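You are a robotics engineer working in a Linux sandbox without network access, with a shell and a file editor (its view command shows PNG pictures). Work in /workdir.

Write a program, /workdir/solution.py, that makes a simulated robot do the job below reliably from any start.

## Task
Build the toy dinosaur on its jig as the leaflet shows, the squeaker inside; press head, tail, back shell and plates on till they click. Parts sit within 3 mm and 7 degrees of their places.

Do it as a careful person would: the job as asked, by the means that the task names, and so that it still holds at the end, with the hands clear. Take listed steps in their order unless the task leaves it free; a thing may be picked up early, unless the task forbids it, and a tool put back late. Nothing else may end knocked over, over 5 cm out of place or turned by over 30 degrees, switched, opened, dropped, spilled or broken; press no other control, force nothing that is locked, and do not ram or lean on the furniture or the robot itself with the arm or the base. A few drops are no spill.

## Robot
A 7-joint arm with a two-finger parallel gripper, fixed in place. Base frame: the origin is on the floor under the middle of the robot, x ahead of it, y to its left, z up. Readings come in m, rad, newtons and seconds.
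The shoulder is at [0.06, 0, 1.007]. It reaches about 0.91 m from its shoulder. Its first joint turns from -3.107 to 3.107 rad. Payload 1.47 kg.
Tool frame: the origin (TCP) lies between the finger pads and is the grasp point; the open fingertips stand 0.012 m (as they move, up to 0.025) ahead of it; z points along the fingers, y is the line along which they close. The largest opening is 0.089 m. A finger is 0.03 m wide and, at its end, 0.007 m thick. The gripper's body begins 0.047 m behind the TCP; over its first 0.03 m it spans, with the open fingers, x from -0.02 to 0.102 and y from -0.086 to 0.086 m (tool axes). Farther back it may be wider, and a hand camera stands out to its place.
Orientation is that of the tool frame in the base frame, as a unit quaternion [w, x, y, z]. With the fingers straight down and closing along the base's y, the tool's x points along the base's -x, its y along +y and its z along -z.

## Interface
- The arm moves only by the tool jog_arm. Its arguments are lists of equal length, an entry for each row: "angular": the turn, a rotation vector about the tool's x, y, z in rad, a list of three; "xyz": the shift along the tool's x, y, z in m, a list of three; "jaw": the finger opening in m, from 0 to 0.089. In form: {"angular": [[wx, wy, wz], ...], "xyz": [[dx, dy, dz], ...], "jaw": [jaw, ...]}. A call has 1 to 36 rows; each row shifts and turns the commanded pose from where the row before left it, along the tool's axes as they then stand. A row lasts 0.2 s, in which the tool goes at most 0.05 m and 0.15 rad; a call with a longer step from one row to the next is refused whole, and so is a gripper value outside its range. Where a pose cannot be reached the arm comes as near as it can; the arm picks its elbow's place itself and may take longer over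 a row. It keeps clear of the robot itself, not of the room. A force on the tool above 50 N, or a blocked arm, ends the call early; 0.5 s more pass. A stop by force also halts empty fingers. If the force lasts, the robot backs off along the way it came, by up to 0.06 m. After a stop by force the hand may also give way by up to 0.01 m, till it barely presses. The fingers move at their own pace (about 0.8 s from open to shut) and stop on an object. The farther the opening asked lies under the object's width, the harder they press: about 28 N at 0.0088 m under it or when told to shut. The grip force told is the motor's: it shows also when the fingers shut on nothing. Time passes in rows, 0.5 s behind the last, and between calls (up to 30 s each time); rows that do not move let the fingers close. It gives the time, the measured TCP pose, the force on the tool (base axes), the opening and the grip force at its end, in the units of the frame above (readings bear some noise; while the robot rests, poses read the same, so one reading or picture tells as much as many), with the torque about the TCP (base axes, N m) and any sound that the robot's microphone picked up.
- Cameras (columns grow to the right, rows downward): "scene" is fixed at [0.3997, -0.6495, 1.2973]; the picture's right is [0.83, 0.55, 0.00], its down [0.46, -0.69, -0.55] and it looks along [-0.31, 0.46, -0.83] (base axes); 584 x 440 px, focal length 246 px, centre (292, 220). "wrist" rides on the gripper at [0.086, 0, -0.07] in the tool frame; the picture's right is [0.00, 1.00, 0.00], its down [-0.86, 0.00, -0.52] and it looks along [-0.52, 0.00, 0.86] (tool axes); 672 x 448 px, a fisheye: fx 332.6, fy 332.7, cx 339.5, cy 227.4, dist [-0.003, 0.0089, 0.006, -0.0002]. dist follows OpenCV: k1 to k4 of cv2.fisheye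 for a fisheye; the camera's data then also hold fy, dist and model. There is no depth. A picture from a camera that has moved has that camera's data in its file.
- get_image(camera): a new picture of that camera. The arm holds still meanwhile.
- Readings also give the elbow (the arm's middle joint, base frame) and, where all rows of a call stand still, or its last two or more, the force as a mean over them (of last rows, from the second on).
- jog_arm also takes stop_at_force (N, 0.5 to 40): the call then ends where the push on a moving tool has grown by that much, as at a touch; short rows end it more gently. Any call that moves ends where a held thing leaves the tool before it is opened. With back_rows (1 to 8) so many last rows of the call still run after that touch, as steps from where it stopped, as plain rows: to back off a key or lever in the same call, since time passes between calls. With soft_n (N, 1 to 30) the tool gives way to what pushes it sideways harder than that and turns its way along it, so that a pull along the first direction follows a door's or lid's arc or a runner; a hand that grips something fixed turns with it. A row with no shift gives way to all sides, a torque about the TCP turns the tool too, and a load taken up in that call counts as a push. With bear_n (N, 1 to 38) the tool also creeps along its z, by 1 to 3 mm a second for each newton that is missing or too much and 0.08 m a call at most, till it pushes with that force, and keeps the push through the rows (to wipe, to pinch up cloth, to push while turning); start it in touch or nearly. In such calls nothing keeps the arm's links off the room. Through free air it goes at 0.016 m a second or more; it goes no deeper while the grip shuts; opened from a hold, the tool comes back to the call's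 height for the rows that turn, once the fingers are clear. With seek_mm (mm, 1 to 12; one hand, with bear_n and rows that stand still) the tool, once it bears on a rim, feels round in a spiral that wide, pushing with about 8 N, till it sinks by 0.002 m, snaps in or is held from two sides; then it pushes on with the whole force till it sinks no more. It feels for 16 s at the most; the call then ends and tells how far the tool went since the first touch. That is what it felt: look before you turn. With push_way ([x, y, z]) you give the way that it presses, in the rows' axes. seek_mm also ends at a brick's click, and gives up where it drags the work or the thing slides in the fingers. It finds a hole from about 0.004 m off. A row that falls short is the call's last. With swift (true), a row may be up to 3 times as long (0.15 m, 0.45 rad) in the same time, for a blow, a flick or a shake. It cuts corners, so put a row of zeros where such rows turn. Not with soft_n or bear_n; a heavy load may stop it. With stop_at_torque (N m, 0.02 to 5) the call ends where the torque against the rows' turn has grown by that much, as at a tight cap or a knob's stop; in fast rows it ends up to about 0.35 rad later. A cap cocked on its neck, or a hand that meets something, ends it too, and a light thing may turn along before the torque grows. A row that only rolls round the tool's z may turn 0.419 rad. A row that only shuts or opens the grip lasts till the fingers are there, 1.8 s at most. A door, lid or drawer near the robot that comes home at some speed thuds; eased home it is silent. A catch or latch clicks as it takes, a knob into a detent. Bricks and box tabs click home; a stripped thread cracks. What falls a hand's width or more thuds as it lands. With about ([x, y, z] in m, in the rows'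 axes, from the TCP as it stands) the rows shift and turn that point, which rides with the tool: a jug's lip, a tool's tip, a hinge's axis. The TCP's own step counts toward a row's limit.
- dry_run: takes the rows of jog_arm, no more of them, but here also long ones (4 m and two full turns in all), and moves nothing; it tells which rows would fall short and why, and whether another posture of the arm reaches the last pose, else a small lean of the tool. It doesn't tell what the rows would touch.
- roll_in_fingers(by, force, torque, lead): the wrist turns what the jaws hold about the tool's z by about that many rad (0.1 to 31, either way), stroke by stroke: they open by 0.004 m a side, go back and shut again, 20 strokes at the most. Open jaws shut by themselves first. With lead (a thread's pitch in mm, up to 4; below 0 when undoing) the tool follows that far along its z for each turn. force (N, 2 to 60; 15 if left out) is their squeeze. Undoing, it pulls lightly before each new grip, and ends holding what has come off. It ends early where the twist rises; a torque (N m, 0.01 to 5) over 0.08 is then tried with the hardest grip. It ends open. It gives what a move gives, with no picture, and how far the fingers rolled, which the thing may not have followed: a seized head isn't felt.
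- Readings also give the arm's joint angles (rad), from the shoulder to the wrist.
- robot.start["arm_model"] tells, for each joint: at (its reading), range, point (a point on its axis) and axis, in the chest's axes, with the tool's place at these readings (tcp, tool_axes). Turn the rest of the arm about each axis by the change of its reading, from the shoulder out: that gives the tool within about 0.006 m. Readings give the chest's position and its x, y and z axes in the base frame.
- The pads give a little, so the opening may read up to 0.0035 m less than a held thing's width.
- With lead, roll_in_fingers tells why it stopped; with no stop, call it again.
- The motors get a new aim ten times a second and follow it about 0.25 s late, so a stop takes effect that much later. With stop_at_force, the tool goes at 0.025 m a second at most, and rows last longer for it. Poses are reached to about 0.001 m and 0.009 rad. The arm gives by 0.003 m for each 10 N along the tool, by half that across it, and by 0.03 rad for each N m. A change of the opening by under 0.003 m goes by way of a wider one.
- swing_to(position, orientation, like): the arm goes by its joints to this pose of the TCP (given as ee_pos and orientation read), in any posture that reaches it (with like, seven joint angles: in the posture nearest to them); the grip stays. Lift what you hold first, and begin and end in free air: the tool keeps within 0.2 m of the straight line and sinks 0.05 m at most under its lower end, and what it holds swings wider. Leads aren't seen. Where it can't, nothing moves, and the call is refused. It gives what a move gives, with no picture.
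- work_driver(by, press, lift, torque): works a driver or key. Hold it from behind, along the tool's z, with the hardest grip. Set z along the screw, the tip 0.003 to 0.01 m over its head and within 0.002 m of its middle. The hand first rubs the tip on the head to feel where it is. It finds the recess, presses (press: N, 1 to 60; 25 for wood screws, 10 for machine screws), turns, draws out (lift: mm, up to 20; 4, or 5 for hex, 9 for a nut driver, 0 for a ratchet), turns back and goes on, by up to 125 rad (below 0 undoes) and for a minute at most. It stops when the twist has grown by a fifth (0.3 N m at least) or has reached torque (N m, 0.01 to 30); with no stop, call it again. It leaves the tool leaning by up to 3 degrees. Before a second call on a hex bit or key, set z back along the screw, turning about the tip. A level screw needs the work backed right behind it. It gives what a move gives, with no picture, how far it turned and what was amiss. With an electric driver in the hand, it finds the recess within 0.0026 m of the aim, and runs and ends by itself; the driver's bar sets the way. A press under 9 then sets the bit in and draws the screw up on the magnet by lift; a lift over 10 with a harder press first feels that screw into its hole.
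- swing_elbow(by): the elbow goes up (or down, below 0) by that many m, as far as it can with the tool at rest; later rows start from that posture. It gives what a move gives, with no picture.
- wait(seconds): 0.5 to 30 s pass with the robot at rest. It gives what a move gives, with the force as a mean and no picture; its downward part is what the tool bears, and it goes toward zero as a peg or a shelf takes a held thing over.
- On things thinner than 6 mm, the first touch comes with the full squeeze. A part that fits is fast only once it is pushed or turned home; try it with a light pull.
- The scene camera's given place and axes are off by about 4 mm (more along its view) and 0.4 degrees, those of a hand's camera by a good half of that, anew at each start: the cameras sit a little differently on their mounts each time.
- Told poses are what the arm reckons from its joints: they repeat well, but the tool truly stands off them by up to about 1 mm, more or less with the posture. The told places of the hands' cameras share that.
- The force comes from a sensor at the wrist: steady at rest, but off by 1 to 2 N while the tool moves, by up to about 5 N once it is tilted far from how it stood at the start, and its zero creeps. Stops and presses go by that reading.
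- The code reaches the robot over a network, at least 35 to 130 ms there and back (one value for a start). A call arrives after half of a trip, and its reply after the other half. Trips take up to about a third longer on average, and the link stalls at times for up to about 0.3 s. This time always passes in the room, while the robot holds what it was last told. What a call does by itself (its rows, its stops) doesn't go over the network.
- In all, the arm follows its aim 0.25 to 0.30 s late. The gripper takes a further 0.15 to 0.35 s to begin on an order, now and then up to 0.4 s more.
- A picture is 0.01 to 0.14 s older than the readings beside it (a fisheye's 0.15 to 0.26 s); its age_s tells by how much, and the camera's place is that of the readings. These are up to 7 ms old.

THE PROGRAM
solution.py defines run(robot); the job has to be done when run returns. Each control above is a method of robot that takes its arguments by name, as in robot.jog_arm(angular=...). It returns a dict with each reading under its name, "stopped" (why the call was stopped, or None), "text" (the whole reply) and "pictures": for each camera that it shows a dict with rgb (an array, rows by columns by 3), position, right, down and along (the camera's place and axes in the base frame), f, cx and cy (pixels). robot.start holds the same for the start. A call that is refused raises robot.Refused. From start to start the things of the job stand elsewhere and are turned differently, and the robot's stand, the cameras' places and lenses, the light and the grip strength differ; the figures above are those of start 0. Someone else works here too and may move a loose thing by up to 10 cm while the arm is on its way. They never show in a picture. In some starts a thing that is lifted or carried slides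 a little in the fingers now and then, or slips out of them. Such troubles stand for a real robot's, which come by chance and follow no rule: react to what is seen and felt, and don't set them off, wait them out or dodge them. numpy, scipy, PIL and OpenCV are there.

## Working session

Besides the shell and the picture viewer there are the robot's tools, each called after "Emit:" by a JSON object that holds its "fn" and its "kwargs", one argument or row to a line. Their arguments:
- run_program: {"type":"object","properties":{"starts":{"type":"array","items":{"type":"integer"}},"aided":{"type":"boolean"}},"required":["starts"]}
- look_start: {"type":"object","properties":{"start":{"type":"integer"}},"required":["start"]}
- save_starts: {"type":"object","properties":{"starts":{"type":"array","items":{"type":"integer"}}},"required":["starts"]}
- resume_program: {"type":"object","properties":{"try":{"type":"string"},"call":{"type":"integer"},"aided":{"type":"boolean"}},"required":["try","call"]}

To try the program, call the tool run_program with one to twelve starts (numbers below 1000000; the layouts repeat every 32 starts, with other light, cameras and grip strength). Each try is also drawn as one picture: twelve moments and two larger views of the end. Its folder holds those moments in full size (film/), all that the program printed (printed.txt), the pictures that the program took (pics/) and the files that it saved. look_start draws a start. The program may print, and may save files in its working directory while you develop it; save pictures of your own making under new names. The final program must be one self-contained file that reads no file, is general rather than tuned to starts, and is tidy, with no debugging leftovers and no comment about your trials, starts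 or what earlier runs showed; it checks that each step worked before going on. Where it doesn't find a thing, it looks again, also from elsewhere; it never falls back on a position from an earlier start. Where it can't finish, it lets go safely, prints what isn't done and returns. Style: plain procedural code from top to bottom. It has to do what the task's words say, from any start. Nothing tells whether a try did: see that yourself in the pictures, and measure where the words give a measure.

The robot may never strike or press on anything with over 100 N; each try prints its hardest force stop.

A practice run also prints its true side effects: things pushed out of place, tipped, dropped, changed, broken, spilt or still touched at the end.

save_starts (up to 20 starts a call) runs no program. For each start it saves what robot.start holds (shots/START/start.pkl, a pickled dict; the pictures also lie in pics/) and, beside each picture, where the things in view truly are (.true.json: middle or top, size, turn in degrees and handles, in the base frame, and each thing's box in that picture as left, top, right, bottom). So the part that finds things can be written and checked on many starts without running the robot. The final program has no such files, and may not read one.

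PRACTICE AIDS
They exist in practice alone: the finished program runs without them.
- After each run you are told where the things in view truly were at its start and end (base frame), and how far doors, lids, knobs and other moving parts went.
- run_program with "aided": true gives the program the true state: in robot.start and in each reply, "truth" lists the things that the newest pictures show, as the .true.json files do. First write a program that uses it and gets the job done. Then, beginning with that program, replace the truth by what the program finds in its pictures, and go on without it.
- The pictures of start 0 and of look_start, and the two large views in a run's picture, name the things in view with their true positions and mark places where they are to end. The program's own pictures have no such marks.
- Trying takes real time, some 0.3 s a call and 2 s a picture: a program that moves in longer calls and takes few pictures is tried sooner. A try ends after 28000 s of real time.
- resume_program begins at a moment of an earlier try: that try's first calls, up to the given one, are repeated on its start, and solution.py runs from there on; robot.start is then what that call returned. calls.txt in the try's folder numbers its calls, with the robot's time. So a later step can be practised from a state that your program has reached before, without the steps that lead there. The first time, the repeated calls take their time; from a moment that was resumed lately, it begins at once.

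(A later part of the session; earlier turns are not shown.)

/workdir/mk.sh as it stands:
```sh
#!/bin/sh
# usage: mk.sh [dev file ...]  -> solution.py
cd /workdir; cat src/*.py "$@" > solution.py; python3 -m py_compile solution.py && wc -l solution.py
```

```bash
cd /workdir && awk 'length>140' src/*.py; ./mk.sh; cp -r src src_v10; cp solution.py solution_clean_v10.py; wc solution.py; python -m py_compile solution.py && echo ok; diff solution_clean_v9.py solution.py
```

```text
2289 solution.py
  2289  15911 119246 solution.py
ok
99a100,101
> # Detours, the least first: how far the hand is raised at the ends of a way, and its greatest reach there.
> DETOURS = ((0.03, 1), (0.06, 1), (0.05, 0.6), (0.1, 1), (0.1, 0.5), (0.16, 1), (0.16, 0.42), (0.3, 0.4))
878,880c880,882
< def push_down(depth, force):
<     """Lowers the tool slowly. Tells whether it met that much force on the way."""
<     return bool(slide(shifted(state["tool"], -UP * depth), stride=0.003, stop_at_force=force)["stopped"])
---
> def push_down(depth, force, gently=False):
>     """Lowers the tool slowly; gently, it overshoots less at a touch. Tells whether it met that much force on the way."""
>     return bool(slide(shifted(state["tool"], -UP * depth), stride=0.0013 if gently else 0.003, stop_at_force=force)["stopped"])
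960,967c962,973
<     if way_is_free(sky, cloud, start, goal):
<         return [goal]
<     for lift, reach in ((0.03, 1), (0.06, 1), (0.05, 0.6), (0.1, 1), (0.1, 0.5), (0.16, 1), (0.16, 0.42), (0.3, 0.4)):
<         a, b = raised(start, lift, reach), raised(goal, lift, reach)
<         for stops in ([a, goal], [b, goal], [a, b, goal]):
<             if all(way_is_free(sky, cloud, *leg) for leg in zip([start] + stops, stops)):
<                 return stops
<     return None
---
>     def ways():
>         yield [goal]
>         ends = [(raised(start, lift, reach), raised(goal, lift, reach)) for lift, reach in DETOURS]
>         for a, b in ends:
>             yield from ([a, goal], [b, goal], [a, b, goal])
>         # Beside a wall there may be no room to turn the hand over: the arm first faces the table's middle for that.
>         for a, b in ends:
>             for aside in (0, -0.5, 0.5):
>                 facing = bearing(state["table"][:3, 3]) + aside
>                 yield [a, np.append(facing, a[1:]), np.append(facing, b[1:]), b, goal]
> 
>     return next((stops for stops in ways() if all(way_is_free(sky, cloud, *leg) for leg in zip([start] + stops, stops))), None)
1794,1795d1799
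<     if state["held"] is None:
<         part["history"] += (grip["name"],)
1884c1888,1891
<     """Lowers the held part from just over its socket. Tells whether it went in. A head or tail is only started on its post."""
---
>     """Lowers the held part from just over its socket. Tells whether it went in.
> 
>     A head or a tail is only started on its post. A plate goes in gently, since a jolt on it would spring the back shell open.
>     """
1890c1897
<         if not push_down(short_of(part, goal) + 9 * MM, force) or not holding():
---
>         if not push_down(short_of(part, goal) + 9 * MM, force, part["kind"] in PLATES) or not holding():
1919c1926,1927
<     state["held"], part["T"], part["sure"], part["fitted"] = None, T, False, False
---
>     state["held"] = None
>     part.update(T=T, sure=False, fitted=False, looks=0)
1983c1991,1992
<         if not push_down(state["tool"][2, 3] - plan["tool"][2, 3] + 9 * MM, force) or state["clicks"] != before:
---
>         depth = state["tool"][2, 3] - plan["tool"][2, 3] + 9 * MM
>         if not push_down(depth, force, part["kind"] == "small plate") or state["clicks"] != before:
2198c2207
<             part.update(history=part["history"] + (plan["stop"],), failures=-1, looks=0)
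---
>             part.update(history=part["history"] + (plan["stop"],), failures=-1)
2200c2209
<     part["failures"] += 1
---
>     part.update(history=part["history"] + (plan["grip"]["name"],), failures=part["failures"] + 1)
```

Emit:
{"fn": "run_program", "kwargs": {
  "starts": [530,531,532,533,534,535,536,537,538,539,540,541]
}}

```text
start 530: the program ran to its end; ended at 1350 s after 892 calls; force stops 0; side effects: none; picture: runs/051_start530/film.png
truly, at the start (base frame, m): figure jig middle [0.448, 0.079, 0.75], turned 3.0 degrees; cream belly shell middle [0.297, 0.378, 0.762], turned -118.0 degrees; dinosaur leg middle [0.289, 0.022, 0.754], turned -151.0 degrees; dinosaur leg middle [0.581, -0.38, 0.754], turned 41.0 degrees; dinosaur leg middle [0.299, 0.104, 0.754], turned 97.0 degrees; dinosaur leg middle [0.268, -0.176, 0.754], turned 167.0 degrees; black squeaker middle [0.351, -0.042, 0.752], turned 139.0 degrees; dinosaur head middle [0.47, 0.411, 0.759], turned 55.0 degrees; dinosaur tail middle [0.252, 0.246, 0.755], turned 59.0 degrees; teal back shell middle [0.658, 0.45, 0.761], turned 124.0 degrees; small red back plate middle [0.48, -0.09, 0.745], turned 33.0 degrees; medium red back plate middle [0.637, -0.239, 0.758], turned -98.0 degrees; large red back plate middle [0.468, -0.205, 0.769], turned -90.0 degrees; medium red back plate middle [0.513, -0.292, 0.745], turned 119.0 degrees; small red back plate middle [0.538, -0.411, 0.754], turned 103.0 degrees; white parts board middle [0.41, -0.205, 0.749], turned -90.0 degrees
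truly, at the end (base frame, m): figure jig middle [0.448, 0.079, 0.75], turned 3.0 degrees; cream belly shell middle [0.448, 0.079, 0.791], turned 3.0 degrees; dinosaur leg middle [0.413, 0.093, 0.768], turned 94.0 degrees; dinosaur leg middle [0.48, 0.1, 0.768], turned 117.0 degrees; dinosaur head middle [0.375, 0.075, 0.809], turned 2.0 degrees; dinosaur tail middle [0.522, 0.084, 0.809], turned 4.0 degrees; teal back shell middle [0.447, 0.079, 0.824], turned -177.0 degrees; small red back plate middle [0.403, 0.077, 0.847], turned -177.0 degrees; medium red back plate middle [0.424, 0.078, 0.853], turned 2.0 degrees; large red back plate middle [0.447, 0.079, 0.856], turned 2.0 degrees; medium red back plate middle [0.47, 0.08, 0.853], turned 2.0 degrees; small red back plate middle [0.491, 0.082, 0.847], turned 2.0 degrees; dinosaur leaflet middle [0.741, 0.09, 0.873], turned -92.0 degrees; tray of dinosaur shells middle [0.41, 0.345, 0.747], turned -90.0 degrees
The dinosaur is built.

start 531: the program ran to its end; ended at 908 s after 597 calls; force stops 0; side effects: none; picture: runs/051_start531/film.png
truly, at the start (base frame, m): figure jig middle [0.46, -0.095, 0.75], turned -90.0 degrees; cream belly shell middle [0.406, 0.188, 0.763], turned -90.0 degrees; dinosaur leg middle [0.498, -0.598, 0.754], turned -70.0 degrees; dinosaur leg middle [0.483, -0.502, 0.754], turned 145.0 degrees; dinosaur leg middle [0.641, -0.247, 0.754], turned -108.0 degrees; dinosaur leg middle [0.645, -0.508, 0.754], turned -91.0 degrees; black squeaker middle [0.575, -0.043, 0.752], turned -131.0 degrees; dinosaur head middle [0.342, -0.169, 0.755], turned 46.0 degrees; dinosaur tail middle [0.398, 0.29, 0.759], turned -174.0 degrees; teal back shell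 middle [0.501, 0.257, 0.765], turned -92.0 degrees; small red back plate middle [0.487, -0.238, 0.754], turned 135.0 degrees; medium red back plate middle [0.638, -0.172, 0.758], turned 161.0 degrees; large red back plate middle [0.518, -0.355, 0.769], turned -90.0 degrees; medium red back plate middle [0.538, -0.527, 0.758], turned -88.0 degrees; small red back plate middle [0.593, -0.5, 0.754], turned -122.0 degrees; tray of dinosaur shells middle [0.46, 0.192, 0.747], turned -89.0 degrees
truly, at the end (base frame, m): figure jig middle [0.46, -0.095, 0.75], turned -90.0 degrees; cream belly shell middle [0.46, -0.095, 0.791], turned -90.0 degrees; dinosaur leg middle [0.441, -0.129, 0.768], turned 175.0 degrees; dinosaur leg middle [0.445, -0.061, 0.768], turned -109.0 degrees; dinosaur head middle [0.46, -0.022, 0.81], turned -89.0 degrees; dinosaur tail middle [0.46, -0.17, 0.809], turned -90.0 degrees; teal back shell middle [0.46, -0.094, 0.824], turned 90.0 degrees; small red back plate middle [0.46, -0.05, 0.847], turned 90.0 degrees; medium red back plate middle [0.46, -0.071, 0.853], turned 90.0 degrees; large red back plate middle [0.46, -0.094, 0.856], turned -90.0 degrees; medium red back plate middle [0.46, -0.117, 0.853], turned 90.0 degrees; small red back plate middle [0.46, -0.138, 0.847], turned 91.0 degrees; dinosaur leaflet middle [0.776, -0.109, 0.873], turned -91.0 degrees; white parts board middle [0.46, -0.355, 0.749], turned -90.0 degrees
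The dinosaur is built.

start 532: the program ran to its end; ended at 873 s after 606 calls; force stops 0; side effects: none; picture: runs/051_start532/film.png
truly, at the start (base frame, m): figure jig middle [0.524, -0.099, 0.75], turned 78.0 degrees; cream belly shell middle [0.615, 0.11, 0.759], turned 83.0 degrees; dinosaur leg middle [0.633, -0.515, 0.754], turned -84.0 degrees; dinosaur leg middle [0.675, -0.337, 0.754], turned 177.0 degrees; dinosaur leg middle [0.394, -0.398, 0.76], turned 163.0 degrees; dinosaur leg middle [0.573, -0.405, 0.754], turned 143.0 degrees; black squeaker middle [0.342, -0.115, 0.752], turned -73.0 degrees; dinosaur head middle [0.321, -0.045, 0.755], turned -176.0 degrees; dinosaur tail middle [0.303, 0.178, 0.755], turned -138.0 degrees; teal back shell middle [0.631, 0.294, 0.761], turned -92.0 degrees; small red back plate middle [0.447, -0.229, 0.754], turned 60.0 degrees; medium red back plate middle [0.411, -0.211, 0.758], turned -44.0 degrees; large red back plate middle [0.518, -0.355, 0.769], turned -90.0 degrees; medium red back plate middle [0.475, -0.399, 0.764], turned -44.0 degrees; small red back plate middle [0.657, -0.575, 0.754], turned -155.0 degrees; tray of dinosaur shells middle [0.487, 0.245, 0.747], turned -100.0 degrees
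truly, at the end (base frame, m): figure jig middle [0.524, -0.099, 0.75], turned 78.0 degrees; cream belly shell middle [0.524, -0.099, 0.791], turned 77.0 degrees; dinosaur leg middle [0.513, -0.062, 0.768], turned -6.0 degrees; dinosaur leg middle [0.502, -0.129, 0.768], turned -164.0 degrees; dinosaur head middle [0.508, -0.17, 0.809], turned 77.0 degrees; dinosaur tail middle [0.54, -0.026, 0.809], turned 77.0 degrees; teal back shell middle [0.524, -0.1, 0.824], turned 78.0 degrees; small red back plate middle [0.514, -0.143, 0.847], turned -103.0 degrees; medium red back plate middle [0.529, -0.077, 0.853], turned 76.0 degrees; large red back plate middle [0.524, -0.1, 0.856], turned 79.0 degrees; medium red back plate middle [0.519, -0.122, 0.853], turned 77.0 degrees; small red back plate middle [0.533, -0.057, 0.847], turned 77.0 degrees; dinosaur leaflet middle [0.8, -0.051, 0.873], turned -99.0 degrees; white parts board middle [0.459, -0.355, 0.749], turned -90.0 degrees
The dinosaur is built.

start 533: the program ran to its end; ended at 914 s after 608 calls; force stops 0; side effects: none; picture: runs/051_start533/film.png
truly, at the start (base frame, m): figure jig middle [0.461, 0.177, 0.75], turned -118.0 degrees; cream belly shell middle [0.144, 0.416, 0.762], turned 41.0 degrees; dinosaur leg middle [0.561, 0.318, 0.754], turned 38.0 degrees; dinosaur leg middle [0.587, 0.066, 0.76], turned -17.0 degrees; dinosaur leg middle [0.758, 0.133, 0.754], turned 85.0 degrees; dinosaur leg middle [0.726, -0.112, 0.754], turned 55.0 degrees; black squeaker middle [0.695, 0.282, 0.752], turned -158.0 degrees; dinosaur head middle [0.499, 0.457, 0.755], turned -47.0 degrees; dinosaur tail middle [0.354, 0.337, 0.759], turned -46.0 degrees; teal back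 shell middle [0.253, 0.454, 0.765], turned 132.0 degrees; small red back plate middle [0.644, 0.043, 0.76], turned -165.0 degrees; medium red back plate middle [0.576, 0.129, 0.758], turned 137.0 degrees; large red back plate middle [0.723, 0.08, 0.769], turned -45.0 degrees; medium red back plate middle [0.922, 0.112, 0.758], turned -101.0 degrees; small red back plate middle [0.793, 0.077, 0.754], turned 143.0 degrees; white parts board middle [0.682, 0.039, 0.749], turned -45.0 degrees
truly, at the end (base frame, m): figure jig middle [0.461, 0.177, 0.75], turned -118.0 degrees; cream belly shell middle [0.461, 0.177, 0.791], turned -118.0 degrees; dinosaur leg middle [0.463, 0.214, 0.768], turned -31.0 degrees; dinosaur head middle [0.495, 0.241, 0.809], turned -118.0 degrees; dinosaur tail middle [0.425, 0.111, 0.809], turned -119.0 degrees; teal back shell middle [0.461, 0.177, 0.824], turned 62.0 degrees; small red back plate middle [0.482, 0.216, 0.847], turned 61.0 degrees; medium red back plate middle [0.45, 0.157, 0.853], turned 62.0 degrees; large red back plate middle [0.461, 0.177, 0.856], turned -118.0 degrees; medium red back plate middle [0.472, 0.197, 0.853], turned -119.0 degrees; small red back plate middle [0.44, 0.138, 0.847], turned -117.0 degrees
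The dinosaur is built.

start 534: the program ran to its end; ended at 866 s after 589 calls; force stops 0; side effects: none; picture: runs/051_start534/film.png
truly, at the start (base frame, m): figure jig middle [0.369, -0.009, 0.75], turned -159.0 degrees; cream belly shell middle [0.418, 0.433, 0.763], turned 134.0 degrees; dinosaur leg middle [0.331, -0.199, 0.754], turned -74.0 degrees; dinosaur leg middle [0.688, -0.348, 0.754], turned 167.0 degrees; dinosaur leg middle [0.573, -0.344, 0.754], turned 59.0 degrees; dinosaur leg middle [0.318, -0.144, 0.754], turned 47.0 degrees; black squeaker middle [0.562, -0.067, 0.752], turned 120.0 degrees; dinosaur head middle [0.589, 0.009, 0.755], turned -4.0 degrees; dinosaur tail middle [0.307, 0.171, 0.755], turned -118.0 degrees; teal back shell middle [0.538, 0.355, 0.765], turned -87.0 degrees; small red back plate middle [0.612, -0.199, 0.754], turned -141.0 degrees; medium red back plate middle [0.476, -0.213, 0.764], turned -160.0 degrees; large red back plate middle [0.518, -0.305, 0.769], turned -90.0 degrees; medium red back plate middle [0.436, -0.398, 0.764], turned -69.0 degrees; small red back plate middle [0.456, -0.359, 0.76], turned -36.0 degrees; tray of dinosaur shells middle [0.503, 0.287, 0.747], turned -84.0 degrees
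truly, at the end (base frame, m): figure jig middle [0.369, -0.009, 0.75], turned -159.0 degrees; cream belly shell middle [0.368, -0.009, 0.791], turned -159.0 degrees; dinosaur leg middle [0.406, -0.011, 0.768], turned -25.0 degrees; dinosaur leg middle [0.343, -0.039, 0.768], turned 66.0 degrees; dinosaur head middle [0.436, 0.017, 0.809], turned -158.0 degrees; dinosaur tail middle [0.298, -0.036, 0.809], turned -159.0 degrees; teal back shell middle [0.368, -0.009, 0.824], turned 21.0 degrees; small red back plate middle [0.327, -0.024, 0.847], turned 21.0 degrees; medium red back plate middle [0.347, -0.017, 0.853], turned -159.0 degrees; large red back plate middle [0.368, -0.009, 0.856], turned 20.0 degrees; medium red back plate middle [0.39, -0.001, 0.853], turned 19.0 degrees; small red back plate middle [0.409, 0.007, 0.847], turned 20.0 degrees; dinosaur leaflet middle [0.765, -0.073, 0.873], turned -93.0 degrees; white parts board middle [0.46, -0.305, 0.749], turned -90.0 degrees
The dinosaur is built.

start 535: the program ran to its end; ended at 1408 s after 907 calls; force stops 0; side effects: none; picture: runs/051_start535/film.png
truly, at the start (base frame, m): figure jig middle [0.421, -0.077, 0.75], turned -71.0 degrees; cream belly shell middle [0.335, 0.379, 0.761], turned 7.0 degrees; dinosaur leg middle [0.463, -0.254, 0.76], turned 127.0 degrees; dinosaur leg middle [0.455, -0.495, 0.754], turned 47.0 degrees; dinosaur leg middle [0.532, -0.558, 0.754], turned 135.0 degrees; dinosaur leg middle [0.34, -0.315, 0.754], turned -93.0 degrees; black squeaker middle [0.382, -0.403, 0.758], turned 162.0 degrees; dinosaur head middle [0.653, 0.241, 0.755], turned -57.0 degrees; dinosaur tail middle [0.409, 0.248, 0.759], turned 113.0 degrees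; teal back shell middle [0.482, 0.296, 0.765], turned 100.0 degrees; small red back plate middle [0.601, -0.2, 0.754], turned 24.0 degrees; medium red back plate middle [0.566, -0.128, 0.758], turned -29.0 degrees; large red back plate middle [0.518, -0.305, 0.769], turned -90.0 degrees; medium red back plate middle [0.507, -0.501, 0.758], turned 52.0 degrees; small red back plate middle [0.704, -0.56, 0.754], turned 14.0 degrees; white parts board middle [0.46, -0.305, 0.749], turned -90.0 degrees
truly, at the end (base frame, m): figure jig middle [0.421, -0.077, 0.75], turned -71.0 degrees; cream belly shell middle [0.421, -0.078, 0.791], turned -71.0 degrees; dinosaur leg middle [0.45, -0.103, 0.768], turned 82.0 degrees; dinosaur leg middle [0.395, -0.05, 0.768], turned 50.0 degrees; dinosaur head middle [0.397, -0.009, 0.809], turned -71.0 degrees; dinosaur tail middle [0.446, -0.149, 0.809], turned -71.0 degrees; teal back shell middle [0.421, -0.078, 0.824], turned -71.0 degrees; small red back plate middle [0.436, -0.119, 0.847], turned 110.0 degrees; medium red back plate middle [0.414, -0.056, 0.853], turned 109.0 degrees; large red back plate middle [0.421, -0.078, 0.856], turned -71.0 degrees; medium red back plate middle [0.429, -0.099, 0.853], turned 109.0 degrees; small red back plate middle [0.407, -0.036, 0.847], turned 108.0 degrees; dinosaur leaflet middle [0.765, -0.083, 0.873], turned -82.0 degrees; white parts board middle [0.459, -0.305, 0.749], turned -90.0 degrees
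The leg has slipped out of the fingers.
The leg has slipped out of the fingers.
The medium plate has slipped out of the fingers.
The dinosaur is built.

start 536: the program ran to its end; ended at 999 s after 649 calls; force stops 0; side effects: none; picture: runs/051_start536/film.png
truly, at the start (base frame, m): figure jig middle [0.446, 0.275, 0.75], turned 42.0 degrees; cream belly shell middle [0.113, 0.545, 0.763], turned 61.0 degrees; dinosaur leg middle [0.405, 0.097, 0.754], turned -135.0 degrees; dinosaur leg middle [0.641, 0.26, 0.754], turned 22.0 degrees; dinosaur leg middle [0.695, -0.034, 0.757], turned -87.0 degrees; dinosaur leg middle [0.444, 0.134, 0.754], turned -160.0 degrees; black squeaker middle [0.545, 0.201, 0.752], turned 166.0 degrees; dinosaur head middle [0.182, 0.459, 0.759], turned -164.0 degrees; dinosaur tail middle [0.232, 0.302, 0.755], turned -56.0 degrees; teal back shell middle [0.4, 0.538, 0.761], turned -47.0 degrees; small red back plate middle [0.839, 0.201, 0.754], turned 16.0 degrees; medium red back plate middle [0.521, 0.161, 0.758], turned -149.0 degrees; large red back plate middle [0.688, 0.115, 0.769], turned -45.0 degrees; medium red back plate middle [0.891, 0.061, 0.758], turned 154.0 degrees; small red back plate middle [0.781, 0.025, 0.754], turned -164.0 degrees; white parts board middle [0.647, 0.074, 0.749], turned -45.0 degrees
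truly, at the end (base frame, m): figure jig middle [0.446, 0.275, 0.75], turned 42.0 degrees; cream belly shell middle [0.446, 0.275, 0.791], turned 42.0 degrees; dinosaur leg middle [0.458, 0.312, 0.768], turned -103.0 degrees; dinosaur head middle [0.392, 0.227, 0.809], turned 41.0 degrees; dinosaur tail middle [0.502, 0.325, 0.809], turned 42.0 degrees; teal back shell middle [0.446, 0.275, 0.824], turned -138.0 degrees; small red back plate middle [0.413, 0.246, 0.847], turned -138.0 degrees; medium red back plate middle [0.463, 0.29, 0.853], turned -139.0 degrees; large red back plate middle [0.446, 0.275, 0.856], turned 42.0 degrees; medium red back plate middle [0.429, 0.26, 0.853], turned -139.0 degrees; small red back plate middle [0.479, 0.304, 0.847], turned 42.0 degrees
The dinosaur is built.

start 537: the program ran to its end; ended at 927 s after 651 calls; force stops 0; side effects: none; picture: runs/051_start537/film.png
truly, at the start (base frame, m): figure jig middle [0.499, 0.293, 0.75], turned -45.0 degrees; cream belly shell middle [0.178, 0.402, 0.759], turned -79.0 degrees; dinosaur leg middle [0.771, 0.003, 0.754], turned 77.0 degrees; dinosaur leg middle [0.423, 0.162, 0.754], turned -84.0 degrees; dinosaur leg middle [0.626, -0.006, 0.751], turned -37.0 degrees; dinosaur leg middle [0.561, 0.385, 0.754], turned 87.0 degrees; black squeaker middle [0.659, 0.253, 0.752], turned -47.0 degrees; dinosaur head middle [0.333, 0.25, 0.755], turned -151.0 degrees; dinosaur tail middle [0.445, 0.715, 0.755], turned 121.0 degrees; teal back shell middle [0.274, 0.542, 0.765], turned -174.0 degrees; medium red back plate middle [0.614, 0.339, 0.758], turned -101.0 degrees; large red back plate middle [0.723, 0.15, 0.769], turned -45.0 degrees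; tray of dinosaur shells middle [0.294, 0.498, 0.747], turned -45.0 degrees
truly, at the end (base frame, m): figure jig middle [0.499, 0.293, 0.75], turned -45.0 degrees; cream belly shell middle [0.498, 0.293, 0.791], turned -45.0 degrees; dinosaur leg middle [0.509, 0.256, 0.768], turned 108.0 degrees; dinosaur leg middle [0.463, 0.306, 0.768], turned 72.0 degrees; dinosaur head middle [0.447, 0.344, 0.809], turned -45.0 degrees; dinosaur tail middle [0.551, 0.24, 0.809], turned -45.0 degrees; teal back shell middle [0.498, 0.293, 0.824], turned 135.0 degrees; small red back plate middle [0.467, 0.324, 0.847], turned -45.0 degrees; medium red back plate middle [0.514, 0.277, 0.853], turned -47.0 degrees; large red back plate middle [0.498, 0.293, 0.856], turned -46.0 degrees; medium red back plate middle [0.482, 0.309, 0.853], turned 135.0 degrees; small red back plate middle [0.529, 0.262, 0.847], turned 136.0 degrees; dinosaur leaflet middle [0.702, 0.441, 0.873], turned -46.0 degrees
The dinosaur is built.

start 538: the program ran to its end; ended at 953 s after 645 calls; force stops 0; side effects: none; picture: runs/051_start538/film.png
truly, at the start (base frame, m): figure jig middle [0.429, -0.043, 0.75], turned 174.0 degrees; cream belly shell middle [0.319, 0.323, 0.761], turned -171.0 degrees; dinosaur leg middle [0.437, -0.481, 0.754], turned 71.0 degrees; dinosaur leg middle [0.584, -0.093, 0.754], turned 59.0 degrees; dinosaur leg middle [0.485, -0.537, 0.754], turned 140.0 degrees; dinosaur leg middle [0.445, -0.151, 0.754], turned 42.0 degrees; black squeaker middle [0.303, -0.256, 0.752], turned -70.0 degrees; dinosaur head middle [0.639, 0.067, 0.755], turned 89.0 degrees; dinosaur tail middle [0.31, 0.22, 0.755], turned 115.0 degrees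; teal back shell middle [0.673, 0.283, 0.761], turned -113.0 degrees; small red back plate middle [0.637, -0.157, 0.754], turned 138.0 degrees; medium red back plate middle [0.55, -0.131, 0.758], turned 9.0 degrees; large red back plate middle [0.518, -0.305, 0.769], turned -90.0 degrees; medium red back plate middle [0.486, -0.348, 0.764], turned -134.0 degrees; small red back plate middle [0.565, -0.428, 0.745], turned -26.0 degrees; white parts board middle [0.46, -0.305, 0.749], turned -90.0 degrees
truly, at the end (base frame, m): figure jig middle [0.429, -0.043, 0.75], turned 174.0 degrees; cream belly shell middle [0.428, -0.043, 0.791], turned 174.0 degrees; dinosaur leg middle [0.397, -0.02, 0.768], turned 121.0 degrees; dinosaur leg middle [0.464, -0.031, 0.768], turned 63.0 degrees; dinosaur head middle [0.5, -0.051, 0.809], turned 174.0 degrees; dinosaur tail middle [0.354, -0.034, 0.809], turned 173.0 degrees; teal back shell middle [0.428, -0.043, 0.824], turned 173.0 degrees; small red back plate middle [0.472, -0.048, 0.847], turned 174.0 degrees; medium red back plate middle [0.405, -0.04, 0.853], turned -8.0 degrees; large red back plate middle [0.428, -0.043, 0.856], turned -6.0 degrees; medium red back plate middle [0.451, -0.046, 0.853], turned -6.0 degrees; small red back plate middle [0.385, -0.038, 0.847], turned 171.0 degrees; dinosaur leaflet middle [0.803, -0.034, 0.873], turned -100.0 degrees; white parts board middle [0.46, -0.305, 0.749], turned -90.0 degrees
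The dinosaur is built.

start 539: the program ran to its end; ended at 1063 s after 756 calls; force stops 0; side effects: none; picture: runs/051_start539/film.png
truly, at the start (base frame, m): figure jig middle [0.421, -0.057, 0.75], turned -81.0 degrees; cream belly shell middle [0.253, 0.229, 0.759], turned -116.0 degrees; dinosaur leg middle [0.631, -0.332, 0.754], turned 26.0 degrees; dinosaur leg middle [0.28, -0.324, 0.754], turned -64.0 degrees; dinosaur leg middle [0.557, -0.002, 0.754], turned -179.0 degrees; dinosaur leg middle [0.422, -0.565, 0.754], turned -3.0 degrees; black squeaker middle [0.286, -0.379, 0.752], turned 155.0 degrees; dinosaur head middle [0.309, -0.136, 0.755], turned 103.0 degrees; dinosaur tail middle [0.652, 0.299, 0.755], turned 129.0 degrees; teal back shell middle [0.387, 0.3, 0.765], turned -52.0 degrees; small red back plate middle [0.524, -0.092, 0.754], turned -150.0 degrees; medium red back plate middle [0.523, -0.181, 0.758], turned 59.0 degrees; large red back plate middle [0.468, -0.305, 0.769], turned -90.0 degrees; medium red back plate middle [0.568, -0.335, 0.758], turned 63.0 degrees; small red back plate middle [0.628, -0.461, 0.754], turned -131.0 degrees; white parts board middle [0.41, -0.305, 0.749], turned -90.0 degrees
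truly, at the end (base frame, m): figure jig middle [0.421, -0.057, 0.75], turned -81.0 degrees; cream belly shell middle [0.421, -0.057, 0.791], turned -81.0 degrees; dinosaur leg middle [0.431, -0.021, 0.768], turned -22.0 degrees; dinosaur leg middle [0.445, -0.087, 0.768], turned -98.0 degrees; dinosaur head middle [0.409, 0.015, 0.809], turned -80.0 degrees; dinosaur tail middle [0.433, -0.131, 0.809], turned -81.0 degrees; teal back shell middle [0.421, -0.056, 0.824], turned 99.0 degrees; small red back plate middle [0.414, -0.013, 0.847], turned 99.0 degrees; medium red back plate middle [0.417, -0.034, 0.853], turned -81.0 degrees; large red back plate middle [0.421, -0.056, 0.856], turned -80.0 degrees; medium red back plate middle [0.424, -0.079, 0.853], turned 99.0 degrees; small red back plate middle [0.428, -0.1, 0.847], turned -81.0 degrees; dinosaur leaflet middle [0.699, -0.067, 0.873], turned -89.0 degrees; tray of dinosaur shells middle [0.41, 0.245, 0.747], turned -90.0 degrees
The dinosaur is built.

start 540: the program ran to its end; ended at 985 s after 666 calls; force stops 0; side effects: none; picture: runs/051_start540/film.png
truly, at the start (base frame, m): figure jig middle [0.421, 0.16, 0.75], turned -171.0 degrees; cream belly shell middle [0.14, 0.482, 0.763], turned 47.0 degrees; dinosaur leg middle [0.533, 0.079, 0.754], turned 49.0 degrees; dinosaur leg middle [0.652, 0.271, 0.754], turned 46.0 degrees; dinosaur leg middle [0.763, -0.015, 0.76], turned 48.0 degrees; dinosaur leg middle [0.704, -0.045, 0.76], turned 6.0 degrees; black squeaker middle [0.671, 0.223, 0.752], turned 103.0 degrees; dinosaur head middle [0.245, 0.334, 0.759], turned -63.0 degrees; dinosaur tail middle [0.587, 0.326, 0.755], turned -68.0 degrees;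 teal back shell middle [0.265, 0.507, 0.765], turned -70.0 degrees; small red back plate middle [0.857, 0.164, 0.754], turned 178.0 degrees; medium red back plate middle [0.725, 0.173, 0.745], turned -100.0 degrees; large red back plate middle [0.723, 0.08, 0.769], turned -45.0 degrees; medium red back plate middle [0.777, 0.026, 0.766], turned -45.0 degrees; small red back plate middle [0.899, 0.119, 0.754], turned 91.0 degrees; white parts board middle [0.682, 0.039, 0.749], turned -45.0 degrees
truly, at the end (base frame, m): figure jig middle [0.421, 0.16, 0.75], turned -171.0 degrees; cream belly shell middle [0.42, 0.161, 0.791], turned -171.0 degrees; dinosaur leg middle [0.384, 0.174, 0.768], turned 112.0 degrees; dinosaur leg middle [0.451, 0.181, 0.768], turned 66.0 degrees; dinosaur head middle [0.492, 0.172, 0.809], turned -171.0 degrees; dinosaur tail middle [0.346, 0.148, 0.809], turned -170.0 degrees; teal back shell middle [0.42, 0.161, 0.824], turned -171.0 degrees; small red back plate middle [0.464, 0.168, 0.847], turned 9.0 degrees; medium red back plate middle [0.397, 0.157, 0.853], turned 10.0 degrees; large red back plate middle [0.42, 0.161, 0.856], turned 9.0 degrees; medium red back plate middle [0.443, 0.164, 0.853], turned 10.0 degrees; small red back plate middle [0.377, 0.154, 0.847], turned -170.0 degrees
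The dinosaur is built.

start 541: the program ran to its end; ended at 1258 s after 806 calls; force stops 0; side effects: none; picture: runs/051_start541/film.png
truly, at the start (base frame, m): figure jig middle [0.525, -0.266, 0.75], turned -171.0 degrees; cream belly shell middle [0.394, 0.253, 0.763], turned -102.0 degrees; dinosaur leg middle [0.381, -0.537, 0.76], turned -21.0 degrees; dinosaur leg middle [0.351, -0.456, 0.754], turned 16.0 degrees; dinosaur leg middle [0.4, -0.448, 0.76], turned 138.0 degrees; dinosaur leg middle [0.576, -0.682, 0.754], turned 131.0 degrees; black squeaker middle [0.295, -0.241, 0.752], turned -126.0 degrees; dinosaur head middle [0.537, 0.105, 0.759], turned 67.0 degrees; dinosaur tail middle [0.308, 0.008, 0.755], turned -4.0 degrees; teal back shell middle [0.505, 0.23, 0.766], turned -175.0 degrees; small red back plate middle [0.35, -0.251, 0.754], turned 80.0 degrees; medium red back plate middle [0.571, -0.336, 0.745], turned -96.0 degrees; large red back plate middle [0.518, -0.455, 0.769], turned -90.0 degrees; medium red back plate middle [0.583, -0.43, 0.758], turned 24.0 degrees; small red back plate middle [0.66, -0.595, 0.754], turned 109.0 degrees; tray of dinosaur shells middle [0.476, 0.122, 0.747], turned -88.0 degrees
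truly, at the end (base frame, m): figure jig middle [0.525, -0.266, 0.75], turned -171.0 degrees; cream belly shell middle [0.525, -0.266, 0.791], turned -171.0 degrees; dinosaur leg middle [0.557, -0.245, 0.768], turned 53.0 degrees; dinosaur leg middle [0.489, -0.252, 0.768], turned 144.0 degrees; dinosaur head middle [0.597, -0.255, 0.809], turned -171.0 degrees; dinosaur tail middle [0.451, -0.276, 0.809], turned -173.0 degrees; teal back shell middle [0.526, -0.266, 0.824], turned -171.0 degrees; small red back plate middle [0.482, -0.273, 0.847], turned -174.0 degrees; medium red back plate middle [0.503, -0.269, 0.853], turned -172.0 degrees; large red back plate middle [0.526, -0.266, 0.856], turned -171.0 degrees; medium red back plate middle [0.548, -0.263, 0.853], turned 8.0 degrees; small red back plate middle [0.569, -0.259, 0.847], turned -172.0 degrees; dinosaur leaflet middle [0.751, -0.202, 0.873], turned -88.0 degrees; white parts board middle [0.46, -0.455, 0.749], turned -90.0 degrees
The medium plate has slipped out of the fingers.
The dinosaur is built.
```

View /workdir/runs/051_start535/film.png

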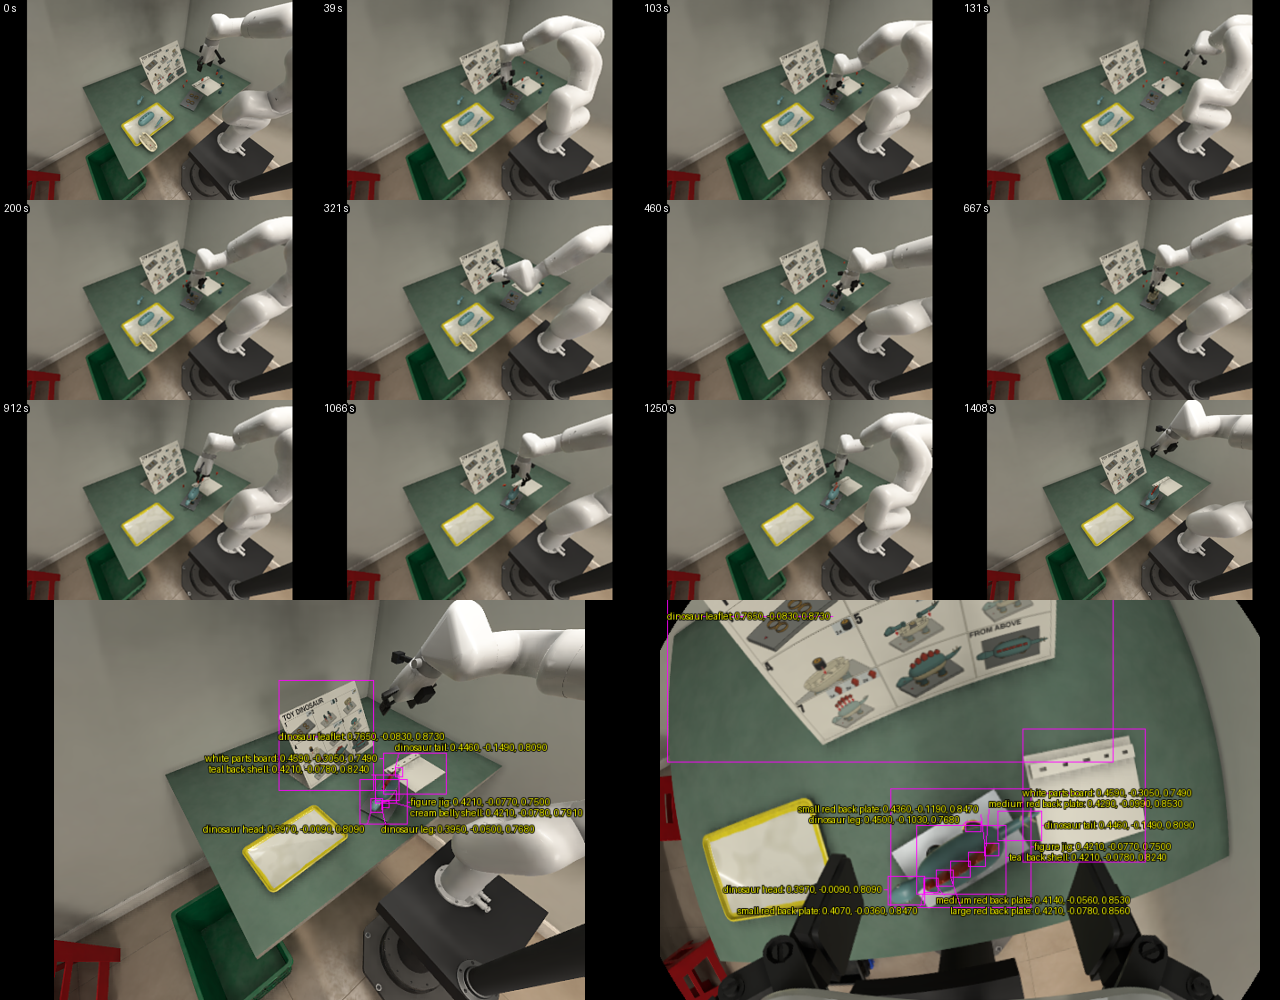

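View /workdir/runs/051_start541/film.png

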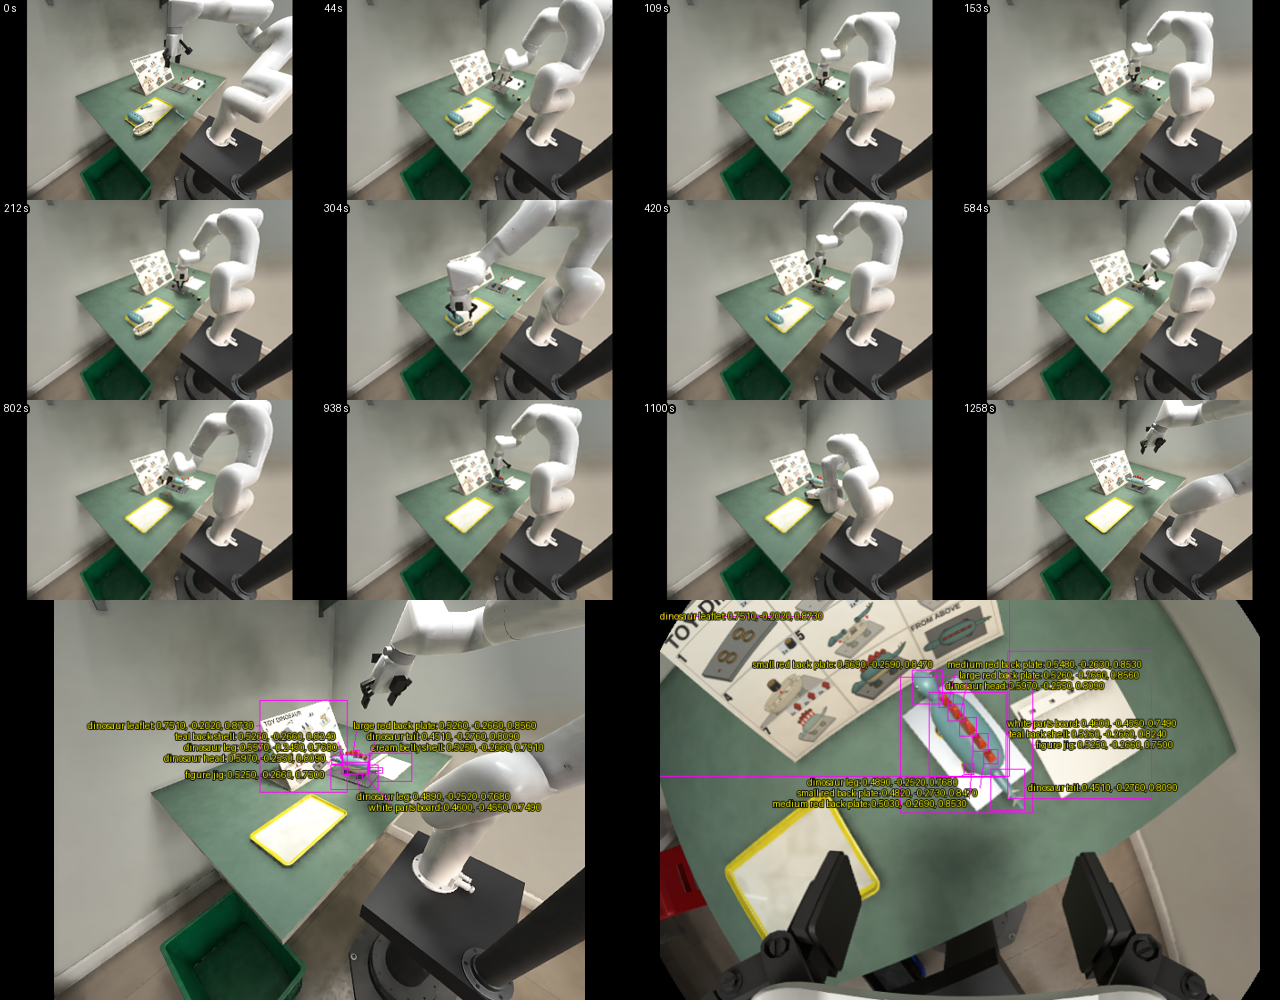

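```bash
cd /workdir; ls runs/051_start535; ls runs/051_start535/film; for s in 530 535 541; do echo $s; cat runs/051_start$s/printed.txt; done; cmp solution.py solution_clean_v10.py && echo same
```

```text
calls.txt
film
film.png
pics
printed.txt
solution.py
00_0s.png
01_39s.png
02_103s.png
03_131s.png
04_200s.png
05_321s.png
06_460s.png
07_667s.png
08_912s.png
09_1066s.png
10_1250s.png
11_1408s.png
530
The dinosaur is built.
535
The leg has slipped out of the fingers.
The leg has slipped out of the fingers.
The medium plate has slipped out of the fingers.
The dinosaur is built.
541
The medium plate has slipped out of the fingers.
The dinosaur is built.
same
```

```bash
cd /workdir && cat > /tmp/ends.py <<'E'
import numpy as np
# jig(x,y,deg), belly, head, tail, back, five plates: (x,y,z,deg), copied from the run's report
D={
530:[(448,79,3),(448,79,791,3),(375,75,809,2),(522,84,809,4),(447,79,824,-177),(403,77,847,-177),(424,78,853,2),(447,79,856,2),(470,80,853,2),(491,82,847,2)],
531:[(460,-95,-90),(460,-95,791,-90),(460,-22,810,-89),(460,-170,809,-90),(460,-94,824,90),(460,-50,847,90),(460,-71,853,90),(460,-94,856,-90),(460,-117,853,90),(460,-138,847,91)],
532:[(524,-99,78),(524,-99,791,77),(508,-170,809,77),(540,-26,809,77),(524,-100,824,78),(514,-143,847,-103),(529,-77,853,76),(524,-100,856,79),(519,-122,853,77),(533,-57,847,77)],
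533:[(461,177,-118),(461,177,791,-118),(495,241,809,-118),(425,111,809,-119),(461,177,824,62),(482,216,847,61),(450,157,853,62),(461,177,856,-118),(472,197,853,-119),(440,138,847,-117)],
534:[(369,-9,-159),(368,-9,791,-159),(436,17,809,-158),(298,-36,809,-159),(368,-9,824,21),(327,-24,847,21),(347,-17,853,-159),(368,-9,856,20),(390,-1,853,19),(409,7,847,20)],
535:[(421,-77,-71),(421,-78,791,-71),(397,-9,809,-71),(446,-149,809,-71),(421,-78,824,-71),(436,-119,847,110),(414,-56,853,109),(421,-78,856,-71),(429,-99,853,109),(407,-36,847,108)],
536:[(446,275,42),(446,275,791,42),(392,227,809,41),(502,325,809,42),(446,275,824,-138),(413,246,847,-138),(463,290,853,-139),(446,275,856,42),(429,260,853,-139),(479,304,847,42)],
537:[(499,293,-45),(498,293,791,-45),(447,344,809,-45),(551,240,809,-45),(498,293,824,135),(467,324,847,-45),(514,277,853,-47),(498,293,856,-46),(482,309,853,135),(529,262,847,136)],
538:[(429,-43,174),(428,-43,791,174),(500,-51,809,174),(354,-34,809,173),(428,-43,824,173),(472,-48,847,174),(405,-40,853,-8),(428,-43,856,-6),(451,-46,853,-6),(385,-38,847,171)],
539:[(421,-57,-81),(421,-57,791,-81),(409,15,809,-80),(433,-131,809,-81),(421,-56,824,99),(414,-13,847,99),(417,-34,853,-81),(421,-56,856,-80),(424,-79,853,99),(428,-100,847,-81)],
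540:[(421,160,-171),(420,161,791,-171),(492,172,809,-171),(346,148,809,-170),(420,161,824,-171),(464,168,847,9),(397,157,853,10),(420,161,856,9),(443,164,853,10),(377,154,847,-170)],
541:[(525,-266,-171),(525,-266,791,-171),(597,-255,809,-171),(451,-276,809,-173),(526,-266,824,-171),(482,-273,847,-174),(503,-269,853,-172),(526,-266,856,-171),(548,-263,853,8),(569,-259,847,-172)],
}
nom=[(0,791),(-72.7,809),(75,809),(0,824),(44,847),(22.5,853),(0,856),(22.5,853),(44,847)]
for s,r in D.items():
    x,y,a=r[0]; c,sn=np.cos(np.radians(a)),np.sin(np.radians(a)); e=[];g=[]
    for i,((px,py,pz,pa),(n,z)) in enumerate(zip(r[1:],nom)):
        u,v=c*(px-x)+sn*(py-y),-sn*(px-x)+c*(py-y)
        if i>3:u=abs(u)
        e.append(np.linalg.norm([u-n,v,pz-z])); g.append(abs((pa-a+90)%180-90))
    print(s,'worst mm %.1f deg %d'%(max(e),max(g)))
E
python /tmp/ends.py; grep -nE "open\(|pickle|truth|imwrite|np\.save|np\.load|debug|trace|TODO|start [0-9]|earlier|trial|practice" solution.py; grep -nE "^import|^from|^class|print\(" solution.py; sed -n 1,40p solution.py; sed -n 2170,2289p solution.py
```

```text
530 worst mm 1.5 deg 1
531 worst mm 1.5 deg 1
532 worst mm 1.3 deg 2
533 worst mm 0.8 deg 1
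534 worst mm 1.2 deg 2
535 worst mm 1.2 deg 1
536 worst mm 0.6 deg 1
537 worst mm 1.1 deg 2
538 worst mm 1.7 deg 3
539 worst mm 1.0 deg 1
540 worst mm 1.9 deg 1
541 worst mm 1.7 deg 3
1011:def look_at(point, earlier=(), distance=0.2, tilts=(0, 0.35, 0.7, 0.95), azimuth=None):
1012:    """Takes a picture of a point from a free place nearby, from another side than the earlier views saw it."""
1020:            alike = sum(6 * ramp(-np.arccos(np.clip(along @ unit(point - camera_of(view)[:3, 3]), -1, 1)), -0.6, 0) for view in earlier)
7:import cv2
8:import numpy as np
9:from scipy import ndimage
10:from scipy.spatial import ConvexHull, cKDTree
11:from scipy.spatial.transform import Rotation
1083:def match_footprint(kind, views):
1140:        score, T = match_footprint(kind, views)
1962:    print(f"The {part['kind']} has slipped out of the fingers.")
2278:        print("Not done: the jig was not found.")
2285:        print("Not done, not in place:", ", ".join(missing))
2287:        print("All parts are in place, but not every click was heard.")
2289:        print("The dinosaur is built.")
"""Builds the toy dinosaur on its jig: legs, belly shell, squeaker, head, tail, back shell and five plates.

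Everything is found with the wrist camera, by fitting the parts' shapes to the edges in its pictures. Each part is
gripped in a way that suits both where it lies and where it goes, is measured again in the hand, is set in by feel,
and is checked by sight (and by its click) before the next one is fetched.
"""
import cv2
import numpy as np
from scipy import ndimage
from scipy.spatial import ConvexHull, cKDTree
from scipy.spatial.transform import Rotation

MM = 0.001
UP = np.array([0.0, 0.0, 1.0])

# The toy, in mm. On the jig and on the shells x points to the head.
LEG_SPOTS = ((34.4, 15.7), (34.4, -15.7), (-34.4, 19.2), (-34.4, -19.2))
POST_X = 36.3
# The places in the leaflet's order: the step, the part, what bears it, and its x, y, z and turn (degrees) on that.
PLACES = ([(0, "leg", "jig", x, y, 14.4, 0) for x, y in LEG_SPOTS]
          + [(1, "belly", "jig", 0, 0, 32.9, 0), (2, "squeaker", "belly", 0, 0, 22, 0), (3, "head", "belly", POST_X, 0, 22, 0),
             (3, "tail", "belly", -POST_X, 0, 22, 180), (4, "back", "belly", 0, 0, 31, 0)]
          + [(5, size + " plate", "back", x, 0, z, 0) for size, x, z in (
              ("small", -44.3, 28.7), ("medium", -23.1, 32), ("large", 0, 32.8), ("medium", 23.1, 32), ("small", 44.3, 28.7))])
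COVERED_BY = {"leg": "belly", "belly": "back", "squeaker": "back", "head": "back", "tail": "back"}
RAIL_Y = 58.2
RAIL_SLOTS = (("medium plate", -76.1, 5.45), ("small plate", -38.05, 4.45), ("large plate", 0, 6.45),
              ("small plate", 38.05, 4.45), ("medium plate", 76.1, 5.45))
FLAT_TOPS = {"jig": [(95, 55, 0, 14)], "tray": [(148, 88, 0, 4)], "board": [(100, 85, 0, 6), (95.2, 11.1, RAIL_Y, 18)]}
# What tells one end from the other (red arrow, hole, orange top): its place and radius, and how it shows.
MARKS = {"jig": ((75.6, 0, 14.1), 6, "warmth"), "belly": ((22.0, 0, 22.2), 5.5, "warmth"),
         "leg": ((0, 0, 28), 7.5, "darkness"), "squeaker": ((0, 0, 25), 12, "warmth")}
MARK_CONTRAST = 0.25
USUAL_MAT = np.array([-0.23, -0.13, 4.86])
PLATES = ("small plate", "medium plate", "large plate")
PLATE_EDGE = 76.5
ROUND = ("leg", "squeaker")
ON_POSTS = ("head", "tail")
SHELLS = ("belly", "back")
TWO_WAY = PLATES + ("back",)

def look_over_toy():
    jig, top = things("jig")[0], max(thing["T"][2, 3] for thing in toy())
    return look_over(np.append(jig["T"][:2, 3], top + 0.015), [jig], [])


def after_fall(kind):
    """Looks whether a part has fallen onto the toy, or even into its place."""
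    views = look_over_toy()
    for place in [place for place in state["places"] if place["kind"] == kind and place["part"] is None and borne(place)]:
        part = new_thing(kind, goal_of(place))
        if sits(part, place, views) != "away":
            state["things"].append(part)
            state["lost_at"] = None
            return occupy(place, part)
    if any(part["kind"] == kind and part["sure"] and over_jig(middle_of(part))
           for part in find_parts(views, middle_of(things("jig")[0]), 0.13, True, kind)):
        state["lost_at"] = None


def review(step):
    """Checks all that can be seen of the toy as far as it is built, since one part may have disturbed another."""
    views, state["upset"] = look_over_toy(), False
    for place in filled():
        shown = place["step"] <= step and borne(place) and not filled(COVERED_BY.get(place["kind"]))
        if shown and sits(place["part"], place, views) != "home":
            check(place)
    for place in filled(*CLICKING)[::-1]:
        if place["step"] == step and not all_clicked():
            press(place["part"])


def move(part, plan, bearers):
    """Carries a part as planned. Tells whether it got there; the hand is empty afterward in any case."""
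    state.update(last_seen=None, upset=on_toy(part))
    if pick_up(part, plan["grip"], plan["pick"]) and deliver(part, plan["place"], bearers):
        if "stop" in plan:
            part.update(history=part["history"] + (plan["stop"],), failures=-1)
        return True
    part.update(history=part["history"] + (plan["grip"]["name"],), failures=part["failures"] + 1)
    if state["held"]:
        state["upset"] = True
        if not give_up(part):
            after_fall(part["kind"])
    return False


def make_room(place):
    """Sets aside the plates that would be out of reach once a head or a tail hangs over them."""
    def shaded(part):
        return shade.query(skin_of(part)[:, :2])[0].min() < 18 * MM

    shade = cKDTree(carry(goal_of(place), state["shapes"][place["kind"]]["skin"])[:, :2])
    for point, kind in [(middle_of(part), part["kind"]) for part in loose(*PLATES) if shaded(part)]:
        for _ in range(3):
            part = inspect(point, kind)
            plan = part and shaded(part) and plan_step(part, [])
            if not plan or move(part, plan, plan["bearers"]):
                break


def fill(places):
    """Makes one move toward filling one of these places, which all take the same kind of part."""
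    part = find(places[0]["kind"])
    if part and state["upset"] and not on_toy(part):
        return review(places[0]["step"])
    plan = part and plan_for(part, [goal_of(place) for place in places])
    if plan and "stroke" in plan:
        places[0]["failures"] += 0.25
        return stroke_over(part, plan)
    state.update(last_seen=None, clicks=min(state["clicks"], len(filled(*CLICKING))))
    if not plan:
        places[0]["failures"] += 1 if part else MOST_FAILURES
        if part:
            part["failures"] += 1
            state["things"] = things(but=[thing for thing in loose() if over_jig(middle_of(thing)) and thing is not part])
        return
    place = min(places, key=lambda place: np.linalg.norm(goal_of(place)[:3, 3] - plan["place"]["goal"][:3, 3]))
    if not move(part, plan, plan.get("bearers", bearers_of(place))):
        place["failures"] += 1
    elif "stop" in plan:
        place["failures"] += 0.25
    else:
        occupy(place, part)


def build():
    """Fills the places in the leaflet's order. The toy is reviewed after each step of several parts."""
    for _ in range(MOST_MOVES):
        empty = [place for place in state["places"] if place["part"] is None]
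        if not empty or empty[0]["failures"] >= MOST_FAILURES:
            return
        places = [place for place in state["places"] if place["step"] == empty[0]["step"]]
        try:
            if empty[0]["kind"] in ON_POSTS:
                make_room(empty[0])
            fill([place for place in empty if place is empty[0] or place["kind"] == empty[0]["kind"] == "leg"])
            if (len(places) > 1 or state["upset"]) and all(place["part"] for place in places):
                review(empty[0]["step"])
        except state["robot"].Refused:
            empty[0]["failures"] += 1
            if state["held"]:
                give_up(state["held"])


def run(robot):
    set_up(robot)
    if not survey():
        print("Not done: the jig was not found.")
        return
    build()
    set_jaw(WIDE_OPEN)
    travel(*overlook(bearing(state["tool"][:3, 3]), 0.5))
    missing = [place["kind"] for place in state["places"] if place["part"] is None]
    if missing:
        print("Not done, not in place:", ", ".join(missing))
    elif not all_clicked():
        print("All parts are in place, but not every click was heard.")
    else:
        print("The dinosaur is built.")
```

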